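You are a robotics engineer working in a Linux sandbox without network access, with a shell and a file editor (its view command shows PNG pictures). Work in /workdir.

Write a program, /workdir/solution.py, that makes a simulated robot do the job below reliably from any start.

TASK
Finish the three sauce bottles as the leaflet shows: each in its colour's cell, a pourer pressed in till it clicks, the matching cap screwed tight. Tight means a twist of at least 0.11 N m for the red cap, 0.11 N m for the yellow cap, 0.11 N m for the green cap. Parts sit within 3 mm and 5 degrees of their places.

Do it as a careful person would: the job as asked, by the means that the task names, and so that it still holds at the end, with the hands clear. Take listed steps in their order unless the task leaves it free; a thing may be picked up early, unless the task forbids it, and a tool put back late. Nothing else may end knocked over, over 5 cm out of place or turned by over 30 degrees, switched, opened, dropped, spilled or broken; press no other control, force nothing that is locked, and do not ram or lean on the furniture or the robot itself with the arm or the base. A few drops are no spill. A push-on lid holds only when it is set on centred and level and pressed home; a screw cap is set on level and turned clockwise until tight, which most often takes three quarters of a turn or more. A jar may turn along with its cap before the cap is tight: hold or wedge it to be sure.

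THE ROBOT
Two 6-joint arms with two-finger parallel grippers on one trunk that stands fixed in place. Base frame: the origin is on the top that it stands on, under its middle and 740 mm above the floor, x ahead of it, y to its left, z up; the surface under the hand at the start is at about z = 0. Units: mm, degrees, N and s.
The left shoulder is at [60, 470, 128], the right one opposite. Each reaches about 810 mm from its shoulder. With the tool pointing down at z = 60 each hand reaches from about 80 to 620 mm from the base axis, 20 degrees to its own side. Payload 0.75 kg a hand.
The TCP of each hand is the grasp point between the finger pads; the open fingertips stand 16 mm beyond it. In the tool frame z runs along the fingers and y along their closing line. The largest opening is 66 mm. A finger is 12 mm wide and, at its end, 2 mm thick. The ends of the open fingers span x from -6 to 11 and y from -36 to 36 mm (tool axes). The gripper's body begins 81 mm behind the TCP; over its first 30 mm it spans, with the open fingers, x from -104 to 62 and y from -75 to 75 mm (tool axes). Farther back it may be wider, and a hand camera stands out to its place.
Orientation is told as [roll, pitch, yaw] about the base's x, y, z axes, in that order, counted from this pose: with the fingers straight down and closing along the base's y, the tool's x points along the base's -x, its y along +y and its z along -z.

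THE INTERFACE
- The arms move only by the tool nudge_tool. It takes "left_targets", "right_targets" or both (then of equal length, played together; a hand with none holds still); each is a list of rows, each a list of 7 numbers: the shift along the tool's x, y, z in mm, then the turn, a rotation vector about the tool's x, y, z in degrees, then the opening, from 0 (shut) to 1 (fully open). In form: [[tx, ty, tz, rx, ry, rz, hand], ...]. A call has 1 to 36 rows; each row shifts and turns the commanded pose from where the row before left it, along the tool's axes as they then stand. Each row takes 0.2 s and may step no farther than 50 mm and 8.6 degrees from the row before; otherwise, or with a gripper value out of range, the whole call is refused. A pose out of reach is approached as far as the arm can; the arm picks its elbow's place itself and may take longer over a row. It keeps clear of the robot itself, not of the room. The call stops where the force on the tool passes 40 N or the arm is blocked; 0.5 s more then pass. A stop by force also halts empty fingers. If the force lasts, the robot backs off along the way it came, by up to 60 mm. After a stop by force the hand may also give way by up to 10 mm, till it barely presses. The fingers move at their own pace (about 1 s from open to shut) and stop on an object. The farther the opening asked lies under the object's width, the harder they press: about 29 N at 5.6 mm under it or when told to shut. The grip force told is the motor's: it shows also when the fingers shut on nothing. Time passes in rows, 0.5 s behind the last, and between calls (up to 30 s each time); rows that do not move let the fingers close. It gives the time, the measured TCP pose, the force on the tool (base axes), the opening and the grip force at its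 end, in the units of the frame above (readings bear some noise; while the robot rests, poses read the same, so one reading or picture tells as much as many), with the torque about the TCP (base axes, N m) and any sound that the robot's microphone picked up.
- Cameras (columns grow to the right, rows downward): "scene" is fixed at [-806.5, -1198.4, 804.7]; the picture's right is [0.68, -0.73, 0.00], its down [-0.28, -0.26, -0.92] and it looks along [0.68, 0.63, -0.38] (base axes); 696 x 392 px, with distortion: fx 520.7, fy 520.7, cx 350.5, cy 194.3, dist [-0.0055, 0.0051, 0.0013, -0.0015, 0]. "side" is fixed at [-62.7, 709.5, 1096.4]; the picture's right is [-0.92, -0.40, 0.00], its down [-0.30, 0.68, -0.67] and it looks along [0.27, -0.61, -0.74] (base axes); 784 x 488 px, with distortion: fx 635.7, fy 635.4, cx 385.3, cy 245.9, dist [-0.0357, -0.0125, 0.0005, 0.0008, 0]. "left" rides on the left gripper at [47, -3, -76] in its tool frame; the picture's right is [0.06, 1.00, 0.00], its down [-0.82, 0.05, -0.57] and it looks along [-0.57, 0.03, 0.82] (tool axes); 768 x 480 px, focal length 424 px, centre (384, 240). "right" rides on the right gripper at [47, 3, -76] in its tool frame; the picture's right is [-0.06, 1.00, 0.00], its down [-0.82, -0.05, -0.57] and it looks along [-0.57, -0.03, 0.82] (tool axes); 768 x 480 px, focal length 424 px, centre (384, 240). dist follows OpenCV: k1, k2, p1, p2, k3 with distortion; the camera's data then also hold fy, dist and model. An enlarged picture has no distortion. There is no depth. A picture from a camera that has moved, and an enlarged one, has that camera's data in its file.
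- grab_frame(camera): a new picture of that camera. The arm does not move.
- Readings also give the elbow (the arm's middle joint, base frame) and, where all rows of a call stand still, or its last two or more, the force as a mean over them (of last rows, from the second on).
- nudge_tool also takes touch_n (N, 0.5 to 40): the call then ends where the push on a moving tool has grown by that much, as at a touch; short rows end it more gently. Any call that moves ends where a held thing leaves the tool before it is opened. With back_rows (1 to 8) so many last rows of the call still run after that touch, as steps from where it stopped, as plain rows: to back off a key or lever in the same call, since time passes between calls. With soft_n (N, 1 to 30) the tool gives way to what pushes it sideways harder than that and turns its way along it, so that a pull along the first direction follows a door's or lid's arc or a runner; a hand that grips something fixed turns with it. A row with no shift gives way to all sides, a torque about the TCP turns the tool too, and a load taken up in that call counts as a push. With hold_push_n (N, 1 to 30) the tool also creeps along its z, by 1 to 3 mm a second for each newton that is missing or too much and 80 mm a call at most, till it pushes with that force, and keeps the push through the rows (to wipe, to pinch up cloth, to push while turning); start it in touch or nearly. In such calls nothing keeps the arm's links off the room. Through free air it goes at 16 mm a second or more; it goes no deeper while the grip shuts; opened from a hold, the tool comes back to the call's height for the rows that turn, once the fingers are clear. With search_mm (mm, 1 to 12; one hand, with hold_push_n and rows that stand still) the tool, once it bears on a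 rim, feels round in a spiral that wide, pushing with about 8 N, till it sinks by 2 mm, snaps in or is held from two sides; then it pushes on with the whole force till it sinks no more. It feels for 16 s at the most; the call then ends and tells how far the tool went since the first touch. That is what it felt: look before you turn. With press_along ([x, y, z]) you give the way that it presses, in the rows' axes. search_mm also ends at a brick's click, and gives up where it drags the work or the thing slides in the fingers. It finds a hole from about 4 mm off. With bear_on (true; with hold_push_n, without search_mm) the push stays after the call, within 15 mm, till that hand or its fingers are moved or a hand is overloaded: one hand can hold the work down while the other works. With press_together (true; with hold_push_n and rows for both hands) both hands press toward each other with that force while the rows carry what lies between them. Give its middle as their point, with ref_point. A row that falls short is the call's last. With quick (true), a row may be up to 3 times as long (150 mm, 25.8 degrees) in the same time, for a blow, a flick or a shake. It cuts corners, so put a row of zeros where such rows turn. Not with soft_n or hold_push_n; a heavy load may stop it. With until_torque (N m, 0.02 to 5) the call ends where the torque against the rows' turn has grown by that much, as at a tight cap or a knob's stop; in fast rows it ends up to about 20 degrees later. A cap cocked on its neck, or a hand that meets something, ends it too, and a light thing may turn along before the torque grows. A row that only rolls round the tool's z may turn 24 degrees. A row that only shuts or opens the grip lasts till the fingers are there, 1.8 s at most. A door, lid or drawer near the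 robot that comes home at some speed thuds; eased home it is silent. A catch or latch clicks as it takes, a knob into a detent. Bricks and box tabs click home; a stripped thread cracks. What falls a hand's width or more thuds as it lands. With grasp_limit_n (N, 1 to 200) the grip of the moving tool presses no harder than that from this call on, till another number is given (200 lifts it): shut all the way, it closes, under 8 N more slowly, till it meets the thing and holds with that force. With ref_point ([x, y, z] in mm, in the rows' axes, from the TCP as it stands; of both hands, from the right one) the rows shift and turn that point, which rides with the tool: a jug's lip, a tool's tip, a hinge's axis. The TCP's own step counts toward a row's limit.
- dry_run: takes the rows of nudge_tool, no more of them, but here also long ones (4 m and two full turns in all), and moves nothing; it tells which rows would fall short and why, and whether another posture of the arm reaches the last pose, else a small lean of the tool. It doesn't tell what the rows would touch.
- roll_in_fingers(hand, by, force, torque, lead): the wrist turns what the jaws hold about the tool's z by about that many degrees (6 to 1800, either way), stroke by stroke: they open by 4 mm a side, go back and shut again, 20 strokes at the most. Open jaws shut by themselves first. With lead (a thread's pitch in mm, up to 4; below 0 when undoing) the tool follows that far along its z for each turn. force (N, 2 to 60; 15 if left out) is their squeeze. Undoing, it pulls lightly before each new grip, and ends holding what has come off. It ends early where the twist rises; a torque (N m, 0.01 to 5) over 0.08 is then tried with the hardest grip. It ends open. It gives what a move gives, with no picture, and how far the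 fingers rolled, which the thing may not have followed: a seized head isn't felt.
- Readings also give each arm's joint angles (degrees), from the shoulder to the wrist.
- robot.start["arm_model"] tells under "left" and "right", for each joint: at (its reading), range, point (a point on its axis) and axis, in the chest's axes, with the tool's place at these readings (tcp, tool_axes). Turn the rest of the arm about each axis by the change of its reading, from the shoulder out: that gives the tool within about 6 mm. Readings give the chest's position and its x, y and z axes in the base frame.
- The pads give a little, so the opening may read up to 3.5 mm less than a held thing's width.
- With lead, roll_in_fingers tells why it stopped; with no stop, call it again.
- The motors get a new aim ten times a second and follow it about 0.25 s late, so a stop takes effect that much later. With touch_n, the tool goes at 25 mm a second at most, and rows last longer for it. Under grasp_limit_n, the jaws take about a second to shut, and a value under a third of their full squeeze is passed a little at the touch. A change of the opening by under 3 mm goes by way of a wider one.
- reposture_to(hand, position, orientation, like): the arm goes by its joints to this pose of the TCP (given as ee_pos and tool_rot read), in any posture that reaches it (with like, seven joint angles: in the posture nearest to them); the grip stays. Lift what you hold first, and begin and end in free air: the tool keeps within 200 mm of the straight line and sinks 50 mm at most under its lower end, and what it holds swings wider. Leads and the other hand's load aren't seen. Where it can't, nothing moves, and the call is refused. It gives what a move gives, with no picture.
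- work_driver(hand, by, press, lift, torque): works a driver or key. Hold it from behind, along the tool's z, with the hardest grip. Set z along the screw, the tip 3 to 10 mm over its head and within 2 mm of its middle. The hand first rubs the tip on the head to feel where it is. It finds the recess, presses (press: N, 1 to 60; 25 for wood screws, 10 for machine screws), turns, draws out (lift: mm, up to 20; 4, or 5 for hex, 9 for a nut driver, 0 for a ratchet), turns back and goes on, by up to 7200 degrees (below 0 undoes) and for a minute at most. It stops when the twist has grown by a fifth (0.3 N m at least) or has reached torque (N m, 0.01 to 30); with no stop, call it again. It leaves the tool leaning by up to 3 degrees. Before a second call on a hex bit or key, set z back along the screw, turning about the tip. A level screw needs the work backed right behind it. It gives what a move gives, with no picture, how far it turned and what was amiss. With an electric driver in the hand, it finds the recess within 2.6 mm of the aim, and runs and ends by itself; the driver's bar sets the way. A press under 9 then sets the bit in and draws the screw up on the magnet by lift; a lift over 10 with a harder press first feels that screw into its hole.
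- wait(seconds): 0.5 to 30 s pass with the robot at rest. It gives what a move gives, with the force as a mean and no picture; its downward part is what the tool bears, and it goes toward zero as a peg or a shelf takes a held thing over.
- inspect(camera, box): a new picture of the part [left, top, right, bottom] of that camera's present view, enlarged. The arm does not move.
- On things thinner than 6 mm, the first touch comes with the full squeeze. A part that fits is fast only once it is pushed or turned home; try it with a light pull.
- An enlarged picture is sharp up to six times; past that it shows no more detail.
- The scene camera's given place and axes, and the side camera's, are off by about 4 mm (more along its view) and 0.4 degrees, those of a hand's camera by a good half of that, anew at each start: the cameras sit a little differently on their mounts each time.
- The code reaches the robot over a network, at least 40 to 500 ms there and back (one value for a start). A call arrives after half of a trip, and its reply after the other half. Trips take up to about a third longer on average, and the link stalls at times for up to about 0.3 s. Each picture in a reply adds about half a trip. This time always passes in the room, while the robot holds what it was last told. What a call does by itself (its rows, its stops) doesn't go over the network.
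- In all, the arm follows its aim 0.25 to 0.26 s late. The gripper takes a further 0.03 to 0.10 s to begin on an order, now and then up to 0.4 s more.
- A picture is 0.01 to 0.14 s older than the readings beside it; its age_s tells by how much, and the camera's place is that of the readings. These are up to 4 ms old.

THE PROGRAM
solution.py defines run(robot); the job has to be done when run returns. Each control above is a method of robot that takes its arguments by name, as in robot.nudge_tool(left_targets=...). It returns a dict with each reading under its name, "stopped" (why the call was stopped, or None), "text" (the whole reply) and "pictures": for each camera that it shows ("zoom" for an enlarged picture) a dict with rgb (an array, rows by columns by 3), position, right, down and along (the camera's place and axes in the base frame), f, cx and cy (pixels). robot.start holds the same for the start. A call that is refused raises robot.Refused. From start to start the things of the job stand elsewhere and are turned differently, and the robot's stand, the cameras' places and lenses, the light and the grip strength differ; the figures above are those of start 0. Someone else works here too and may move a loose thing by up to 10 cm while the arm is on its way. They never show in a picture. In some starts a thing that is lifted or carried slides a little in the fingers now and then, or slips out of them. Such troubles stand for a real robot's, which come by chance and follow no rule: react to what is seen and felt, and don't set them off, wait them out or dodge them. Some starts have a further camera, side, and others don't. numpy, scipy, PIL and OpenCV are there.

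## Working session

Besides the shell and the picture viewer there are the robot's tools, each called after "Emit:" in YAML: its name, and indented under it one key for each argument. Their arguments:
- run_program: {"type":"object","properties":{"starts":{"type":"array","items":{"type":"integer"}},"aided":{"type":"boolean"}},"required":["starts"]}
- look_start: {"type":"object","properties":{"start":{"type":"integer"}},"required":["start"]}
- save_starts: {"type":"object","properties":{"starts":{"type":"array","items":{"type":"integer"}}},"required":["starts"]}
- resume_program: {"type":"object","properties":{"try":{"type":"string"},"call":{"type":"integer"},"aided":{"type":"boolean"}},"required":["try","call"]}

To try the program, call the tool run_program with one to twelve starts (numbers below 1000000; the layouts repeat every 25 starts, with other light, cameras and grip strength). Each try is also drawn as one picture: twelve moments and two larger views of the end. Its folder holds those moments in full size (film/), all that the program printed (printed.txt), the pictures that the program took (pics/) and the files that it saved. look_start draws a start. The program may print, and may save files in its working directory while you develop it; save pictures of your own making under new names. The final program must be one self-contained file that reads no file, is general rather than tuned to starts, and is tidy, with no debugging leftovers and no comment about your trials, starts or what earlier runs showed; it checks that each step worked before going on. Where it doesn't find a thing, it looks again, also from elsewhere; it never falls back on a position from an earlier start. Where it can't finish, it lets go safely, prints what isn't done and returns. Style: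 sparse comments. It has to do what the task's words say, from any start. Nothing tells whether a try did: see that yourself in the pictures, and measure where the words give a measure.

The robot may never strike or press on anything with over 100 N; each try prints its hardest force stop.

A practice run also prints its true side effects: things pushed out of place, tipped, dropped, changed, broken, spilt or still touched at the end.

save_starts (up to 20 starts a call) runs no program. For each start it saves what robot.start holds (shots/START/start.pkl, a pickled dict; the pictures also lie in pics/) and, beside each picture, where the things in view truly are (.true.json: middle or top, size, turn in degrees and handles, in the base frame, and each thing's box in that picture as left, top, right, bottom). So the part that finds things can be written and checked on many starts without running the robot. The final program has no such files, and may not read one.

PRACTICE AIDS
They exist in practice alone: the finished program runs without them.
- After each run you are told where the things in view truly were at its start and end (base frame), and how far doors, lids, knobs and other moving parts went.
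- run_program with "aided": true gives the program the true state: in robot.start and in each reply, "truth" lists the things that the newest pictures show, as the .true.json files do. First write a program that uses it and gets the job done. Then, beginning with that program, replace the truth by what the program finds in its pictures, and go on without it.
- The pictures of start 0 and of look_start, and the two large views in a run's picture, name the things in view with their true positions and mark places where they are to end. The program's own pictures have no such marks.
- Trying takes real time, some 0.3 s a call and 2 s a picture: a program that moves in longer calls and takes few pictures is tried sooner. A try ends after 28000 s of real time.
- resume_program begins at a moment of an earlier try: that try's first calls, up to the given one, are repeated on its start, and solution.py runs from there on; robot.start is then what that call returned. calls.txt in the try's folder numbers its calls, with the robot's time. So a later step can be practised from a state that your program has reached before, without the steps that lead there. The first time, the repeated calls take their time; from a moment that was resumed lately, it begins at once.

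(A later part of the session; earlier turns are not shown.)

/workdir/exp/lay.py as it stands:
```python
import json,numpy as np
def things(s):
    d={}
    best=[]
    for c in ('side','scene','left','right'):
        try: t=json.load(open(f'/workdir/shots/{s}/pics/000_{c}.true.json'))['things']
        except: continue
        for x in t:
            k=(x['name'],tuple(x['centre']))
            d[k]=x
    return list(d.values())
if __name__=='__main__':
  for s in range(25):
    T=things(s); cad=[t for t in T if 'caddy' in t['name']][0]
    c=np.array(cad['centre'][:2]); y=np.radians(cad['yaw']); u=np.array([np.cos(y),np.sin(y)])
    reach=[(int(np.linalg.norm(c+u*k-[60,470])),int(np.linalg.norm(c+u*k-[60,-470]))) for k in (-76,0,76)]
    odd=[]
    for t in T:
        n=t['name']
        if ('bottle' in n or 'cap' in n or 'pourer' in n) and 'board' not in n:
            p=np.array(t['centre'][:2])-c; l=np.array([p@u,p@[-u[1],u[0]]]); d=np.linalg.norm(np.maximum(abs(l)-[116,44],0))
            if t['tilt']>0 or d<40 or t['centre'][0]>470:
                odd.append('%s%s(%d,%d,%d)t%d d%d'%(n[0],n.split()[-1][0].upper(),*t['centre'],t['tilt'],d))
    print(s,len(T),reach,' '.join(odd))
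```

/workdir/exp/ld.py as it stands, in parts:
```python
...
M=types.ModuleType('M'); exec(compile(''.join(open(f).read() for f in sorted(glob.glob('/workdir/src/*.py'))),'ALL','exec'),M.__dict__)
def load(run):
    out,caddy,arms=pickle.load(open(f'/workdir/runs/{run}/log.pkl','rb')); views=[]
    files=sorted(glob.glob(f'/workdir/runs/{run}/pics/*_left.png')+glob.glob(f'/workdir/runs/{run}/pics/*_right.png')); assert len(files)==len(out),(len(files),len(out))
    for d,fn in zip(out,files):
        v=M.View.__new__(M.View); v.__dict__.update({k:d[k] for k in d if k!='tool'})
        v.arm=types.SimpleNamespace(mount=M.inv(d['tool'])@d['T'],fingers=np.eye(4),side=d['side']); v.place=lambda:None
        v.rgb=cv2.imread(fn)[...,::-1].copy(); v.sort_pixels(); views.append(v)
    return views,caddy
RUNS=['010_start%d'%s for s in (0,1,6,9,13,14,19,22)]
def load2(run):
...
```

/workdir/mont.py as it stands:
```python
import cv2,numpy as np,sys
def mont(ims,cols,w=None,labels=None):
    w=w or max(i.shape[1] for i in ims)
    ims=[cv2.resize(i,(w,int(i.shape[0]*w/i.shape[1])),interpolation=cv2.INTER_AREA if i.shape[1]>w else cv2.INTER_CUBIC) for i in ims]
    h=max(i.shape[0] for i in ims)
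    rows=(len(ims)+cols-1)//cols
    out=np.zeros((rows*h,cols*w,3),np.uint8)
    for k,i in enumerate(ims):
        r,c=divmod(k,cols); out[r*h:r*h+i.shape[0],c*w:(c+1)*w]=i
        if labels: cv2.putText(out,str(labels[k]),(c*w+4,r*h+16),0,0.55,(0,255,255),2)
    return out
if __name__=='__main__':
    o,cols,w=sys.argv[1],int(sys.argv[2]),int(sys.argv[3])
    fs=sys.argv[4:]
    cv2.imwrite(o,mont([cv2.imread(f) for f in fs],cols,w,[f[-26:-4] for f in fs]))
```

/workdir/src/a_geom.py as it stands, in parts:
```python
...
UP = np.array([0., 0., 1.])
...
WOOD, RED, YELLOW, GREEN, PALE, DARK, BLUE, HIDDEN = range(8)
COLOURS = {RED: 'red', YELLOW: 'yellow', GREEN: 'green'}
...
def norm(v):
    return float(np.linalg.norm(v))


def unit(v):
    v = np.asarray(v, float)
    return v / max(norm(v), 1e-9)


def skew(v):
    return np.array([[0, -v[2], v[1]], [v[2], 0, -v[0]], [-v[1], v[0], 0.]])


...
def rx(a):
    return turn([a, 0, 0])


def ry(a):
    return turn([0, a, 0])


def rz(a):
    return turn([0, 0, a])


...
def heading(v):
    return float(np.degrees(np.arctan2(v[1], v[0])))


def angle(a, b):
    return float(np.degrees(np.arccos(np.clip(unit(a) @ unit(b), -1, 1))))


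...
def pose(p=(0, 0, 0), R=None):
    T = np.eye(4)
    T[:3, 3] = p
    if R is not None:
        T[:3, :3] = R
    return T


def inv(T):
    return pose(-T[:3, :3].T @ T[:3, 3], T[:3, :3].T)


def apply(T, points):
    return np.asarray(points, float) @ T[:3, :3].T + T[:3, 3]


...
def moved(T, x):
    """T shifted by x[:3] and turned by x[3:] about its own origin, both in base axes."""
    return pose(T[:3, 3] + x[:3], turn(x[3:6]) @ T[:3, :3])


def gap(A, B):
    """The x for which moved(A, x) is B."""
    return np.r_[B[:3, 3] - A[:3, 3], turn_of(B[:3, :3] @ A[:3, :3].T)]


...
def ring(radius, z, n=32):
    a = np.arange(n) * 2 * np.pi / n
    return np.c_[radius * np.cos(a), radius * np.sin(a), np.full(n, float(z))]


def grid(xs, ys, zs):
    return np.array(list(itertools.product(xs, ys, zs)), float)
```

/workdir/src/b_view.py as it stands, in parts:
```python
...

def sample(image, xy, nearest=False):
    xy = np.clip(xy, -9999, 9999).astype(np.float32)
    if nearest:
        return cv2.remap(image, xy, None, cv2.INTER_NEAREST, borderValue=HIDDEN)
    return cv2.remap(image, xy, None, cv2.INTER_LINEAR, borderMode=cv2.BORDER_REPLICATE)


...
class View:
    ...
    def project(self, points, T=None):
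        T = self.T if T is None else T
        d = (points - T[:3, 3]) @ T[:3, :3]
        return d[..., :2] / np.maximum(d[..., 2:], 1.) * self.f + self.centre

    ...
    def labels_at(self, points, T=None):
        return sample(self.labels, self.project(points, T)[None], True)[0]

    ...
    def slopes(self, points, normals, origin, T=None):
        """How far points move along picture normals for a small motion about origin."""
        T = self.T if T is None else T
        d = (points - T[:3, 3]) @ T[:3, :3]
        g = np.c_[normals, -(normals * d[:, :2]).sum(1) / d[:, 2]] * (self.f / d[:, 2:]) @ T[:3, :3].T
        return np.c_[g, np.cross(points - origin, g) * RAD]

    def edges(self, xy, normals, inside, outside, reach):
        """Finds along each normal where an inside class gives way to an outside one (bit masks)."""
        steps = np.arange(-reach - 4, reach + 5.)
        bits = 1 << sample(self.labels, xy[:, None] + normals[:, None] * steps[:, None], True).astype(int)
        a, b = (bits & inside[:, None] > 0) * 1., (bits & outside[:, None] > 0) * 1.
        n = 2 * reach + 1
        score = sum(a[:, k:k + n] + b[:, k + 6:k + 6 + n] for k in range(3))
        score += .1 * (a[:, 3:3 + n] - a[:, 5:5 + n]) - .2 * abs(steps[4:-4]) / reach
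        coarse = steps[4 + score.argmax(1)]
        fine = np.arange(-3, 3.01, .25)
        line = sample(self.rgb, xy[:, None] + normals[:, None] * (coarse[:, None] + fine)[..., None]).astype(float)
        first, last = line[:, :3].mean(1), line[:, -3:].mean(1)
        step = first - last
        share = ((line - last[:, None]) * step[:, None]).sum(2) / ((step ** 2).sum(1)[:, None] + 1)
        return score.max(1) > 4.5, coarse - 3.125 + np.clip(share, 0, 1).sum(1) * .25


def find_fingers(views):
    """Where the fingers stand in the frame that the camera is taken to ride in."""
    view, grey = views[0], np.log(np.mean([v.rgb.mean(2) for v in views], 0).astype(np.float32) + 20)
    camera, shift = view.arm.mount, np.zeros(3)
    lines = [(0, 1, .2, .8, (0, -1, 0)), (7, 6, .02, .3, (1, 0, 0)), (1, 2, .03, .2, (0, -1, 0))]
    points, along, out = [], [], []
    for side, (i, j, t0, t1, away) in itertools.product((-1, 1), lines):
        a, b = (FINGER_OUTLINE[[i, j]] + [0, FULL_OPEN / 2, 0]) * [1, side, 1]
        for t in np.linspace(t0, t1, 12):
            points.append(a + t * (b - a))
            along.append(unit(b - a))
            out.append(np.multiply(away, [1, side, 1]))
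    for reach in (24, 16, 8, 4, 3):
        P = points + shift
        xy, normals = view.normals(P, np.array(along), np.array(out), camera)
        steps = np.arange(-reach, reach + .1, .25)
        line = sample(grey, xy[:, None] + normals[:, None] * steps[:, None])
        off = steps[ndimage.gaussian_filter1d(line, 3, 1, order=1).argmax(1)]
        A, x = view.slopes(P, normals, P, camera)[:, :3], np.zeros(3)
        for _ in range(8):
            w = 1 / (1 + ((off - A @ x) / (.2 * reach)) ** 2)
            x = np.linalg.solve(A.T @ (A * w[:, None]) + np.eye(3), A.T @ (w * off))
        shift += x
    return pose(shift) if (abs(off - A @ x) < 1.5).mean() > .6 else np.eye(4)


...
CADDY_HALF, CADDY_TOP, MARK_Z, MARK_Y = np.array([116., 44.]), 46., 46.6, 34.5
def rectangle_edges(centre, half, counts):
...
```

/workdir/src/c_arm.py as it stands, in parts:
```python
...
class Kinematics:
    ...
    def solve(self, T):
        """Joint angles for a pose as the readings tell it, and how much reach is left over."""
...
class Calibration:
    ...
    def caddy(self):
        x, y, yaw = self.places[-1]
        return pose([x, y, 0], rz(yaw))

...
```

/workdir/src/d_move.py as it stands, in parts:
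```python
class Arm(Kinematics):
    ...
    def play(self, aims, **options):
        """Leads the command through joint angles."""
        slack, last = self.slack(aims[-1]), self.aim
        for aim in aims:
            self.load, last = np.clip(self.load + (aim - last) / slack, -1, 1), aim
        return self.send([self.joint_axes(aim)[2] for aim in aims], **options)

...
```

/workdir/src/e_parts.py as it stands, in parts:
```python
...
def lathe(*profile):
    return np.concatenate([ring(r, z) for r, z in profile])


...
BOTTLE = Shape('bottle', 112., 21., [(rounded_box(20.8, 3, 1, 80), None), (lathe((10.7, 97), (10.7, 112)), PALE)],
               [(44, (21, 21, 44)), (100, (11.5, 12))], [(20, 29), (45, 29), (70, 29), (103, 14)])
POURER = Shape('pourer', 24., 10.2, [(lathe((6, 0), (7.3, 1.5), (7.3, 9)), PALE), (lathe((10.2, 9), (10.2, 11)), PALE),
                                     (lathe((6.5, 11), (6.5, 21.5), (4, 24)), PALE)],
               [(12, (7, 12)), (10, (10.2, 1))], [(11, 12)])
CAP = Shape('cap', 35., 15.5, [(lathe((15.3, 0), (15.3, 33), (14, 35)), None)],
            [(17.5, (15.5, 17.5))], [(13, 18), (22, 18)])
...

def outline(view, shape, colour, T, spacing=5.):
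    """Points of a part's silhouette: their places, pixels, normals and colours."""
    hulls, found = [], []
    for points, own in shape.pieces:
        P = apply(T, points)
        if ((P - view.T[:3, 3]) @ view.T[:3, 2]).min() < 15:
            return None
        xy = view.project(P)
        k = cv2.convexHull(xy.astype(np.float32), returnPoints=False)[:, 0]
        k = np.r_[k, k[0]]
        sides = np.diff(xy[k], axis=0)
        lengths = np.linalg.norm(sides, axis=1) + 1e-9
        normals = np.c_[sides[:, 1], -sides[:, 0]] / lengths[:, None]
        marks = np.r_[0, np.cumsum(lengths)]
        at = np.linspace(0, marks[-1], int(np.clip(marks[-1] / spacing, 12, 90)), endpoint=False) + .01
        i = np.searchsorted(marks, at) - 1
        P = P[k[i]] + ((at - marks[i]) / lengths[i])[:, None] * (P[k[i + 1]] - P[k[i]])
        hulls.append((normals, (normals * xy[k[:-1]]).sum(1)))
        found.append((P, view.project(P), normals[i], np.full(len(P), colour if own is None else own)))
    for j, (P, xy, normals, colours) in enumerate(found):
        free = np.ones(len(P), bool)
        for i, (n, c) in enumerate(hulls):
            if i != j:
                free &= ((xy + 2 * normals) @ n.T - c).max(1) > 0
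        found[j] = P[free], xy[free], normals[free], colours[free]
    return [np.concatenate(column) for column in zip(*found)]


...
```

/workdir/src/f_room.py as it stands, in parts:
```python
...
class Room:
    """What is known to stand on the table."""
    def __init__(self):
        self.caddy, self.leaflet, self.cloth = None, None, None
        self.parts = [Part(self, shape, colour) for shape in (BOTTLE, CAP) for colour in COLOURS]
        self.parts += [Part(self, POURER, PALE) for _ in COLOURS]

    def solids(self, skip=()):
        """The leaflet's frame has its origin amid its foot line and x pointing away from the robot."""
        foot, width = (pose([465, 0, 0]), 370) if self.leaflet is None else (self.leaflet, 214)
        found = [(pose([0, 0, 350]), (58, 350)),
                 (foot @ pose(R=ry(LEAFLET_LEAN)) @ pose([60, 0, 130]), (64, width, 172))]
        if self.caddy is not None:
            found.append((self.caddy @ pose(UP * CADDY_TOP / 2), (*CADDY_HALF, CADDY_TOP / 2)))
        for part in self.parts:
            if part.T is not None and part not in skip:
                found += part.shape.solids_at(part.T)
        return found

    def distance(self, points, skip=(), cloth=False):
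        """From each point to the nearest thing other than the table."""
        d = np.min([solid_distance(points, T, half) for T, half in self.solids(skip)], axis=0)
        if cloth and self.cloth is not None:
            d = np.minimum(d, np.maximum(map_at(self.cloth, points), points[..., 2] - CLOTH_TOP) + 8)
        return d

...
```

View /workdir/v/a.png

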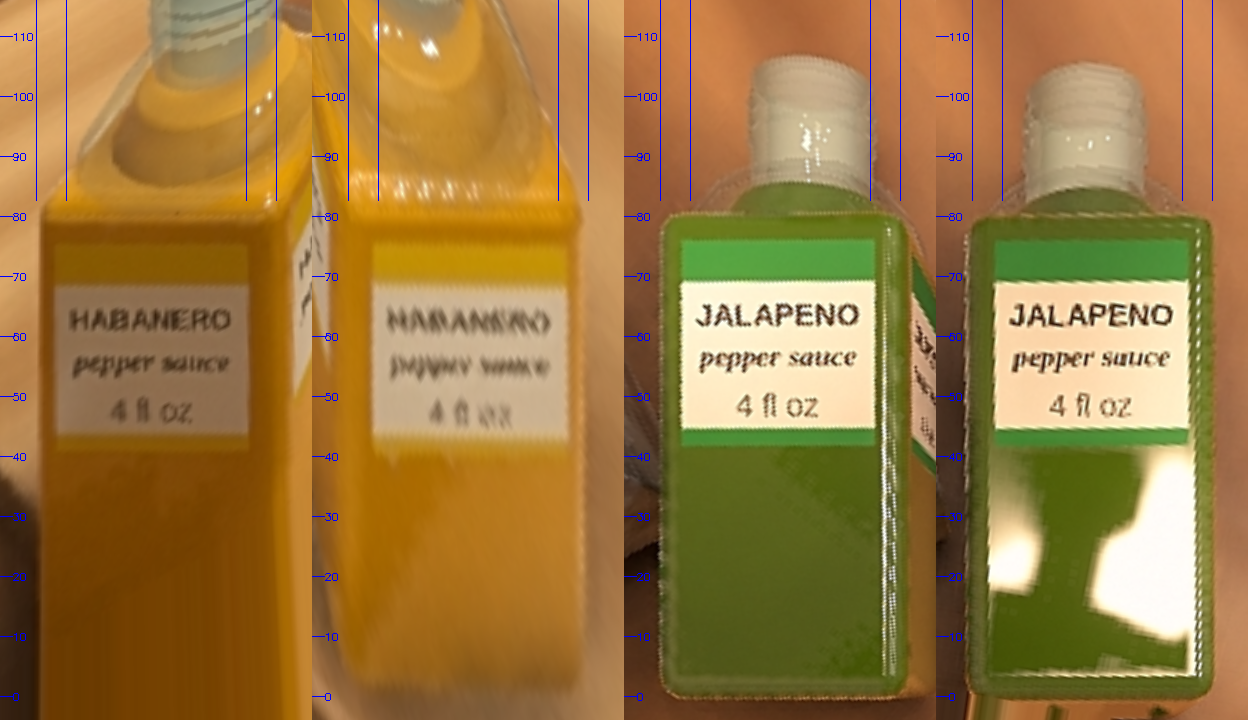

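```bash
cd /workdir; python3 - <<'E'
s=open('src/b_view.py').read()
s=s.replace('''def sample(image, xy, nearest=False):''','''def likeness(rgb, colours):
    """How well each row of pixels suits its class, from 0 to 1."""
    r, g, b = np.moveaxis(rgb, -1, 0)
    u, v = np.log((r + 4) / (g + 4)), np.log((g + 11) / (b + 11))
    top = rgb.max(-1)
    pale = np.minimum((.85 - np.log((top + 10) / (rgb.min(-1) + 10))) / .4, (top - 35) / 40)
    suits = [pale, np.minimum(u - .55, u - v - .05) / .25, np.minimum(np.minimum(v - .65, v - u - .15), u + .2) / .3,
             np.minimum(.2 - u, v - u - .15) / .3]
    return np.clip(np.select([colours[:, None] == c for c in (PALE, RED, YELLOW, GREEN)], suits), 0, 1)


def sample(image, xy, nearest=False):''')
a=s.index("        coarse = steps[4 + score.argmax(1)]"); b=s.index("def find_fingers")
s=s[:a]+'''        return score.max(1) > 4.5, self.sharpen(xy, normals, steps[4 + score.argmax(1)])

    def borders(self, xy, normals, colours, reach, plain):
        """Finds along each normal where a part's colour ends; plain is the weight of any other step in colour."""
        steps = np.arange(-reach - 3, reach + 4.)
        line = sample(self.rgb, xy[:, None] + normals[:, None] * steps[:, None]).astype(np.float32)
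        line = (line[:, 1:] + line[:, :-1]) / 2
        like, level = likeness(line, colours), np.log(line + 25)
        score = like[:, :-5] - like[:, 5:]
        score += plain * np.minimum(np.linalg.norm(level[:, 1:-4] - level[:, 4:-1], axis=2) / .5, 1)
        best = (score + .3 * (like[:, 2:-3] - like[:, 3:-2]) - .15 * abs(steps[3:-3]) / reach).argmax(1)
        return score[np.arange(len(xy)), best] > .35, self.sharpen(xy, normals, steps[3 + best])

    def sharpen(self, xy, normals, coarse):
        fine = np.arange(-3, 3.01, .25)
        line = sample(self.rgb, xy[:, None] + normals[:, None] * (coarse[:, None] + fine)[..., None]).astype(float)
        first, last = line[:, :3].mean(1), line[:, -3:].mean(1)
        step = first - last
        share = ((line - last[:, None]) * step[:, None]).sum(2) / ((step ** 2).sum(1)[:, None] + 1)
        return coarse - 3.125 + np.clip(share, 0, 1).sum(1) * .25

    def behind(self, caddy, points):
        """Which points the caddy's top hides."""
        eye = self.T[:3, 3]
        d = points - eye
        crossing = (eye - caddy[:3, 3] + d * (CADDY_TOP - eye[2]) / np.minimum(d[..., 2:], -1)) @ caddy[:3, :2]
        return (points[..., 2] < CADDY_TOP + 1) & (abs(crossing) < CADDY_HALF + 2).all(-1)


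'''+s[b:]
open('src/b_view.py','w').write(s)

s=open('src/e_parts.py').read()
a=s.index("def outline")
s=s[:a]+'''LABEL_AT, LABEL_OUT = rectangle_edges((0, 56.7, 21.2), (16.2, 12.4), (8, 5))
FACES = [rz(90 * k) @ np.array([[0, 0, 1.], [1, 0, 0], [0, 1, 0]]) for k in range(4)]


def label_edges(view, T):
    """Like outline, for the white fields on those faces of a bottle that are turned to the camera."""
    for face in FACES:
        F = T @ pose(R=face)
        P = apply(F, LABEL_AT)
        if unit(view.T[:3, 3] - P.mean(0)) @ F[:3, 2] > .2:
            out = LABEL_OUT @ F[:3, :3].T
            yield P, *view.normals(P, out @ skew(F[:3, 2]), out), np.full(len(P), PALE)


def outline(view, shape, colour, T):
    """Points of a part's silhouette: their places, pixels, normals and colours."""
    hulls, found = [], []
    for points, own in shape.pieces:
        P = apply(T, points)
        if ((P - view.T[:3, 3]) @ view.T[:3, 2]).min() < 15:
            return None
        xy = view.project(P)
        k = cv2.convexHull(xy.astype(np.float32), returnPoints=False)[:, 0]
        k = np.append(k, k[0])
        sides = xy[k[1:]] - xy[k[:-1]]
        lengths = np.hypot(*sides.T) + 1e-9
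        normals = sides[:, ::-1] * [1, -1] / lengths[:, None]
        marks = np.append(0, np.cumsum(lengths))
        n = int(min(max(marks[-1] / 5, 14), 70))
        at = (np.arange(n) + .5) * marks[-1] / n
        i = np.searchsorted(marks, at) - 1
        P = P[k[i]] + ((at - marks[i]) / lengths[i])[:, None] * (P[k[i + 1]] - P[k[i]])
        hulls.append((normals, (normals * xy[k[:-1]]).sum(1)))
        found.append((P, view.project(P), normals[i], np.full(n, colour if own is None else own)))
    for j, (P, xy, normals, colours) in enumerate(found):
        free = np.ones(len(P), bool)
        for i, (n, c) in enumerate(hulls):
            if i != j:
                free &= ((xy + 2 * normals) @ n.T - c).max(1) > 0
        found[j] = P[free], xy[free], normals[free], colours[free]
    if shape is BOTTLE:
        found += label_edges(view, T)
    return [np.concatenate(column) for column in zip(*found)]


def fit_part(views, part, T, spread, reaches, plain=0., play=.7):
    """Refines a part's pose on its edges.

    spread tells how far the pose may be off (mm and degrees, along the last three columns' axes if it is a matrix);
    all views but the last may be off by play. The share tells how many of the edges were found in their places.
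    """
    middle, n = pose(part.shape.middle), len(views)
    start = T = T @ middle
    weak = np.diag(np.r_[np.zeros(6), 1 / .3 ** 2, np.full(2 * n - 2, 1 / play ** 2), 400, 400])
    weak[:6, :6] = np.diag(1 / np.square(spread)) if np.ndim(spread) == 1 else np.linalg.inv(spread @ spread.T)
    extra = np.zeros(2 * n + 1)
    for reach in reaches:
        rows, shown = [], np.zeros(n)
        for k, view in enumerate(views):
            edge = outline(view, part.shape, part.colour, T @ inv(middle))
            if edge is None:
                continue
            P, xy, normals, colours = edge
            scale = view.f / norm(T[:3, 3] - view.T[:3, 3])
            pixels = int(min(max(reach * scale, 2), 30))
            A = np.zeros((len(P), 2 * n + 10))
            A[:, :6], A[:, 6], A[:, 7 + 2 * k:9 + 2 * k] = view.slopes(P, normals, T[:3, 3]), 1, normals * scale
            xy = xy + normals * (A[:, 6:-3] @ extra)[:, None]
            ok, A[:, -3] = view.borders(xy, normals, colours, pixels, plain)
            A[:, -2:] = max(.25 * pixels, .6), k
            clear = (sample(view.labels, xy + normals * [[[4]], [[-4]]], True) != HIDDEN).all(0)
            clear &= ~view.behind(part.room.caddy, P)
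            shown[k] = clear.sum()
            rows.append(A[ok & clear])
        if sum(map(len, rows)) < 10:
            return None
        A = np.concatenate(rows)
        A, (y, width, owner), x = A[:, :-3], A[:, -3:].T, np.zeros(2 * n + 7)
        drift = np.r_[gap(start, T), extra]
        for _ in range(5):
            w = 1 / (1 + ((y - A @ x) / width) ** 2) / (1 + width)
            H = A.T @ (A * w[:, None]) + weak
            x = np.linalg.solve(H, A.T @ (w * y) - weak @ drift)
        T, extra = moved(T, x), extra + x[6:]
    counts = np.bincount(owner.astype(int), np.exp(-((y - A @ x) / 1.2) ** 2), n)
    return dict(T=T @ inv(middle), share=counts.sum() / (shown.sum() + 10), last=counts[-1] / (shown[-1] + 5))


'''
open('src/e_parts.py','w').write(s)
s=open('src/f_room.py').read()
s=s.replace('''        if self.caddy is not None:
            found.append''','''        found += [(pose([55, y, 0]), half) for y in (-470, 470) for half in ((110, 25), (75, 170))] + self.boards
        if self.caddy is not None:
            found.append''').replace("self.caddy, self.leaflet, self.cloth = None, None, None","self.caddy, self.leaflet, self.cloth, self.boards = None, None, None, []")
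open('src/f_room.py','w').write(s)
E
cat > src/g_find.py <<'E'
# ---------------------------------------------------------------- finding things

STEP = 4.
TABLE_LOW, TABLE_HIGH = np.array([60., -620.]), np.array([680., 620.])


def block(low, high, heights):
    axes = [np.arange(a, b, STEP) for a, b in zip(low, high)]
    return np.stack(np.meshgrid(*axes, heights, indexing='ij'), -1).astype(np.float32)


def map_at(image, points):
    """Reads a map of the table."""
    cell = np.clip(((points[..., :2] - TABLE_LOW) / STEP).round().astype(int), 0, np.subtract(image.shape, 1))
    return image[cell[..., 0], cell[..., 1]]


def class_shares(views, caddy, points):
    """For each class and point, the share of the pictures that show that class there."""
    flat = points.reshape(len(points), -1, 3)
    counts = np.zeros((8, *flat.shape[:2]), np.uint8)
    for view in views:
        labels = sample(view.labels, view.project(flat), True)
        labels[view.behind(caddy, flat) | (((flat - view.T[:3, 3]) ** 2).sum(2) > 640 ** 2)] = HIDDEN
        for c in (WOOD, RED, YELLOW, GREEN, PALE, BLUE):
            counts[c] += labels == c
    return (counts / np.maximum(counts.sum(0), 2.5, dtype=np.float32)).reshape(8, *points.shape[:3])


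def find_slab(image, edge, out, xs, ys, yaws):
    """The place on a map of the table where an outline is most plainly brighter inside than outside."""
    best, spots = (-9, None), grid(xs, ys, [0])[:, None]
    for yaw in yaws:
        inner, outer = [map_at(image, spots + (edge + d * out) @ rz(yaw).T) for d in (-5, 5)]
        scores = np.clip(inner - outer, -1, 1).mean(1)
        if scores.max() > best[0]:
            best = scores.max(), pose(spots[scores.argmax(), 0], rz(yaw))
    return best


def map_table(room, views):
    """Finds the leaflet, the two boards and the cloths."""
    points = block(TABLE_LOW, TABLE_HIGH, [3.])
    shares, points = class_shares(views, room.caddy, points)[..., 0], points[:, :, 0]
    edge, out = rectangle_edges((40, 0, 0), (40, 210), (3, 30))
    front = out[:, 0] < .5
    score, T = find_slab(shares[PALE], edge[front], out[front], np.arange(400, 600, 4), np.arange(-300, 300, 6),
                         np.arange(-20, 21, 1.5))
    room.leaflet = T if score > .45 else None
    levels = []
    for view in views:
        xy = view.project(points + UP * 5)
        wood = sample(view.labels, xy, True) == WOOD
        levels.append(np.ma.array(np.log(sample(view.rgb, xy)[..., 1] + 10.), mask=~wood))
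    level = np.ma.median(np.ma.array(levels), axis=0)
    level = level.filled(np.ma.median(level))
    room.boards = []
    for half, ys in (((120, 50), np.arange(0, 520, 4)), ((110, 75), np.arange(-520, 0, 4))):
        score, T = find_slab(level / .25, *rectangle_edges((0, 0, 0), half, (12, 6)), np.arange(240, 500, 4), ys,
                             np.arange(-30, 31, 2))
        if score > .4:
            room.boards.append((T, (*half, 10)))
        if score > .4 and half[1] == 75:
            rings = min((apply(T, grid([-77, 0, 77], [y], [0])) for y in (-37, 37)),
                        key=lambda at: map_at(level, at[:, None] + ring(9, 0, 8)).mean())
            room.boards += [(pose(at), (14, 20)) for at in rings]
    covered = (shares[WOOD] < .3) & (shares.sum(0) > .3) & (room.distance(points + UP * 15) > 14)
    covered = ndimage.binary_opening(covered, np.ones((7, 7)))
    room.cloth = ndimage.distance_transform_edt(~covered) * STEP
    room.bare = ndimage.distance_transform_edt(shares[WOOD] > .5) * STEP


def probes(shape):
    """Points inside a part, those of them that may be white, and points around it."""
    if shape is BOTTLE:
        return (lathe((14, 8), (14, 22), (14, 36))[::4], lathe((14, 54), (14, 72), (7, 88), (5, 104))[::4],
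                lathe((12, -9), (33, 10), (33, 40), (33, 70), (24, 98), (12, 122))[::4])
    r, h = shape.radius, shape.height
    inside = lathe((.55 * r, .2 * h), (.55 * r, .5 * h), (.55 * r, .8 * h))[::4]
    return inside, inside[:0], lathe((.6 * r, -7), (r + 7, .2 * h), (r + 7, .8 * h), (.6 * r, h + 7))[::4]


def attitudes(shape):
    """Ways in which a part may stand, lie or lean."""
    if shape is BOTTLE:
        return [rz(yaw) for yaw in (0, 30, 60)] + [rz(yaw) @ ry(tilt) for yaw in range(0, 360, 15)
                                                  for tilt in (25, 47, 69, 90)]
    if shape is CAP:
        return [np.eye(3)] + [rz(yaw) @ ry(90) for yaw in range(0, 180, 30)]
    return [np.eye(3), rx(180)] + [rz(yaw) @ ry(90) for yaw in range(0, 360, 45)]


def best_fit(views, part, guesses, reaches):
    fits = [fit_part(views, part, T, (6, 6, 6, 15, 15, 15), reaches) for T in guesses]
    return max(filter(None, fits), key=lambda fit: fit['share'], default=None)


class Search:
    """Looks for parts in a block of space."""

    def __init__(self, room, views, low, high):
        self.room, self.views = room, views
        self.points = block(low, high, np.arange(2, 134, STEP))
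        self.shares = class_shares(views, room.caddy, self.points)

    def read(self, volume, points):
        cell = ((points - self.points[0, 0, 0]) / STEP).round().astype(int)
        within = ((cell >= 0) & (cell < volume.shape)).all(-1)
        return volume[tuple(np.moveaxis(cell * within[..., None], -1, 0))] * within

    def seeds(self, part, own):
        n = 3 if part.shape is POURER else 5
        peak = ndimage.uniform_filter(own, n) - .7 * ndimage.uniform_filter(own, 2 * n + 5, mode='constant')
        tops = (peak == ndimage.maximum_filter(peak, 2 * n + 1)) & (peak > .2)
        spots = self.points[tops][np.argsort(-peak[tops])].astype(float)
        return spots[self.room.distance(spots, [part]) > 2][:14]

    def guesses(self, part, own, pale, seed):
        """The likeliest poses about a seed, with their scores."""
        shape, found = part.shape, []
        inside, labelled, around = probes(shape)
        slides = (-8, 0, 8, 16, 24, 32, 40) if shape is BOTTLE else (-4, 0, 4)
        shifts = grid((-5, 0, 5), (-5, 0, 5), slides)[:, None] - shape.middle
        for R in attitudes(shape):
            at = [seed + (shifts + points) @ R.T for points in (inside, labelled, around)]
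            score = self.read(own, at[0]).mean(1) - .6 * self.read(own, at[2]).mean(1)
            if shape is BOTTLE:
                score += self.read(own, at[1]).mean(1) + 1.3 * self.read(pale, at[1]).mean(1) - .5
            found.append((score.max(), pose(seed + R @ shifts[score.argmax(), 0], R)))
        return sorted(found, key=lambda guess: -guess[0])

    def find(self, part):
        """The best fit for a part among the things that are not yet known, or None."""
        own, pale = self.shares[part.colour], self.shares[PALE]
        options = sorted((self.guesses(part, own, pale, seed) for seed in self.seeds(part, own)),
                         key=lambda guesses: -guesses[0][0])
        best = None
        for guesses in options[:5]:
            centre = apply(guesses[0][1], part.shape.middle)
            views = [view for view in self.views if view.labels_at(centre[None])[0] != HIDDEN]
            views = sorted(views, key=lambda view: -norm(view.T[:3, 3] - centre))[-6:]
            fit = views and best_fit(views, part, [T for _, T in guesses[:7]], (7, 4, 2, 1))
            if self.trace is not None: self.trace.append((str(part), centre.round(), round(guesses[0][0], 2), len(views), fit and round(fit['share'], 2)))
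            if fit and self.room.distance(apply(fit['T'], part.shape.middle), [part]) > 3:
                best = fit if not best or fit['share'] > best['share'] else best
            if best and best['share'] > .55:
                break
        return best if best and best['share'] > .3 else None


E
cat > exp/fd.py <<'E'
from ld import *
import time
for run in (RUNS if len(sys.argv)<2 else ['010_start'+a for a in sys.argv[1:]]):
    s=int(run.split('start')[1]); views,caddy=load(run); room=M.Room(); room.caddy=caddy
    tr=things(s); cad=[t for t in tr if 'caddy' in t['name']][0]
    D=caddy@M.inv(M.pose([*cad['centre'][:2],0],M.rz(cad['yaw'])))
    t0=time.time(); M.map_table(room,views); t1=time.time()
    print(run,'leaflet',room.leaflet is not None and (room.leaflet[:2,3],round(M.heading(room.leaflet[:3,0]))),[(b[0][:2,3],round(M.heading(b[0][:3,0]))) for b in room.boards[:3]])
    S=M.Search(room,views,M.TABLE_LOW,M.TABLE_HIGH); t2=time.time()
    for p in room.parts:
        S.trace=[]; f=S.find(p)
        if f:
            p.loose=f['T']; c=[t for t in tr if p.shape.name in t['name'] and 'board' not in t['name'] and (p.colour==M.PALE or M.COLOURS[p.colour] in t['name'])]
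            t=min(c,key=lambda t:M.norm(M.apply(D,t['centre'])-p.centre)); e=p.centre-M.apply(D,t['centre']); dt=M.angle(p.T[:3,2],M.UP)-t['tilt']
            print('  ',p,e,'tilt %d %+d'%(t['tilt'],dt),'share %.2f'%f['share'],[x[2:] for x in S.trace] if len(S.trace)>1 or M.norm(e)>5 else '', '<<<<' if M.norm(e)>6 or abs(dt)>12 else '')
        else: print('  ',p,'NONE <<<<',S.trace)
    print('   time %.1f %.1f %.1f'%(t1-t0,t2-t1,time.time()-t2))
E
sed -i 's/round(guesses\[0\]\[0\], 2), len(views), fit and round(fit\[.share.\], 2)/round(float(guesses[0][0]), 2), len(views), fit and round(float(fit["share"]), 2)/' src/g_find.py; OMP_NUM_THREADS=1 python3 exp/fd.py 0 6 14
```

```text
010_start0 leaflet (array([516., -30.]), -2) [(array([320., 208.]), 0), (array([ 340., -288.]), 0), (array([ 263., -251.]), 0)]
   red bottle NONE <<<< [('red bottle', array([357., 506.,  33.]), 0.99, 6, 0.09), ('red bottle', array([311., 458.,  33.]), 0.96, 6, 0.14), ('red bottle', array([310., 454.,  33.]), 0.95, 6, 0.1), ('red bottle', array([414., 492.,  33.]), 0.94, 6, 0.11), ('red bottle', array([309., 441.,  73.]), 0.93, 6, 0.09)]
   yellow bottle NONE <<<< [('yellow bottle', array([545., 227.,  93.]), 1.05, 6, 0.21), ('yellow bottle', array([516., 176.,  21.]), 0.92, 6, 0.26), ('yellow bottle', array([589., 316.,  54.]), 0.44, 3, 0.06), ('yellow bottle', array([220.,  71.,  16.]), 0.4, 6, 0.21), ('yellow bottle', array([472., 167., 125.]), 0.37, 6, 0.08)]
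   green bottle [-0.95 -0.85 -0.22] tilt 90 +0 share 0.51 [(1.07, 6, 0.51), (0.93, 6, 0.04), (0.93, 6, 0.06), (0.86, 6, 0.3), (0.81, 6, 0.06)] 
   red cap [ 0.38 -0.67  0.23] tilt 0 +0 share 0.85  
   yellow cap [131.28 539.33 -19.37] tilt 0 +78 share 0.34 [(0.67, 6, 0.33), (0.58, 6, 0.34), (0.22, 6, 0.1), (0.16, 6, 0.1), (0.15, 6, 0.08)] <<<<
   green cap [ 0.7  -0.53  0.23] tilt 21 +0 share 0.79  
   white pourer [ 0.92 -0.53  0.77] tilt 0 +2 share 0.77  
   white pourer [1.91 0.63 0.55] tilt 109 +1 share 0.77  
   white pourer [ 2.28 -0.06 -0.97] tilt 0 +127 share 0.46 [(0.85, 6, 0.21), (0.85, 6, 0.46), (0.8, 4, 0.26), (0.76, 4, 0.2), (0.75, 4, 0.14)] <<<<
   time 4.8 13.2 22.7
010_start6 leaflet (array([492., 132.]), 0) [(array([320., 372.]), -2), (array([ 332., -144.]), 0), (array([ 255., -107.]), 0)]
   red bottle NONE <<<< [('red bottle', array([360., 522.,  18.]), 0.97, 6, 0.17), ('red bottle', array([317., 579.,  86.]), 0.95, 3, 0.1), ('red bottle', array([304., 567.,  80.]), 0.94, 4, 0.1), ('red bottle', array([308., 581.,  82.]), 0.91, 4, 0.1), ('red bottle', array([299., 595.,  36.]), 0.82, 4, 0.1)]
   yellow bottle NONE <<<< [('yellow bottle', array([324., 150.,  63.]), 0.98, 6, 0.05), ('yellow bottle', array([366., 184.,  69.]), 0.96, 6, 0.13), ('yellow bottle', array([490., 197.,  33.]), 0.92, 6, 0.04), ('yellow bottle', array([288., 145.,  63.]), 0.91, 6, 0.05), ('yellow bottle', array([664., 329.,  58.]), 0.88, 6, 0.05)]
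   green bottle [-0.24  0.13  0.66] tilt 0 +0 share 0.52 [(0.99, 6, 0.52), (0.96, 6, 0.06), (0.93, 6, 0.05), (0.93, 6, 0.05), (0.86, 5, 0.09)] 
   red cap [-0.92 -0.1   0.47] tilt 0 +0 share 0.81  
   yellow cap [-0.25 -0.03  0.46] tilt 0 +0 share 0.89  
   green cap [-0.07 -0.07  0.66] tilt 0 +0 share 0.82  
   white pourer [-1.25 -0.3   2.04] tilt 0 +4 share 0.72  
   white pourer [-0.81 -0.18 -2.94] tilt 0 +178 share 0.68  <<<<
   white pourer [-0.14 -0.16  0.82] tilt 0 +2 share 0.69  
   time 5.0 13.9 19.0
010_start14 leaflet (array([500.,  60.]), -2) [(array([344., 260.]), -2), (array([ 344., -216.]), 16), (array([ 259.78, -201.66]), 0)]
   red bottle NONE <<<< [('red bottle', array([336., 117.,  62.]), 1.23, 6, 0.26), ('red bottle', array([276., 496.,  33.]), 1.07, 6, 0.12), ('red bottle', array([245., 543.,  26.]), 1.04, 6, 0.11), ('red bottle', array([266., 491.,  69.]), 1.02, 6, 0.08), ('red bottle', array([378., 543.,  53.]), 1.01, 6, 0.09)]
   yellow bottle NONE <<<< [('yellow bottle', array([473., -81.,  21.]), 1.08, 6, 0.08), ('yellow bottle', array([335., 388.,  21.]), 1.07, 6, 0.21), ('yellow bottle', array([333., 413.,  34.]), 0.96, 6, 0.14), ('yellow bottle', array([324.,  45.,  63.]), 0.95, 6, 0.09), ('yellow bottle', array([299.,  28.,  63.]), 0.94, 6, 0.06)]
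   green bottle [ 0.71 -0.01  0.17] tilt 0 +2 share 0.52 [(0.99, 6, 0.05), (0.99, 6, 0.06), (0.93, 6, 0.52), (0.91, 6, 0.04), (0.89, 5, 0.05)] 
   red cap [ 0.54 -0.43  0.67] tilt 0 +0 share 0.87  
   yellow cap [-0.19  0.09  0.85] tilt 0 +0 share 0.89  
   green cap [0.11 0.11 0.36] tilt 0 +0 share 0.86  
   white pourer [ 0.21  0.56 -0.04] tilt 0 +135 share 0.63  <<<<
   white pourer [-1.05  0.56  0.53] tilt 0 +47 share 0.64  <<<<
   white pourer [-64.56 446.96  -9.52] tilt 0 +102 share 0.34 [(0.76, 6, 0.19), (0.72, 6, 0.25), (0.69, 4, 0.25), (0.64, 6, 0.29), (0.64, 6, 0.34)] <<<<
   time 4.3 12.5 20.2
```

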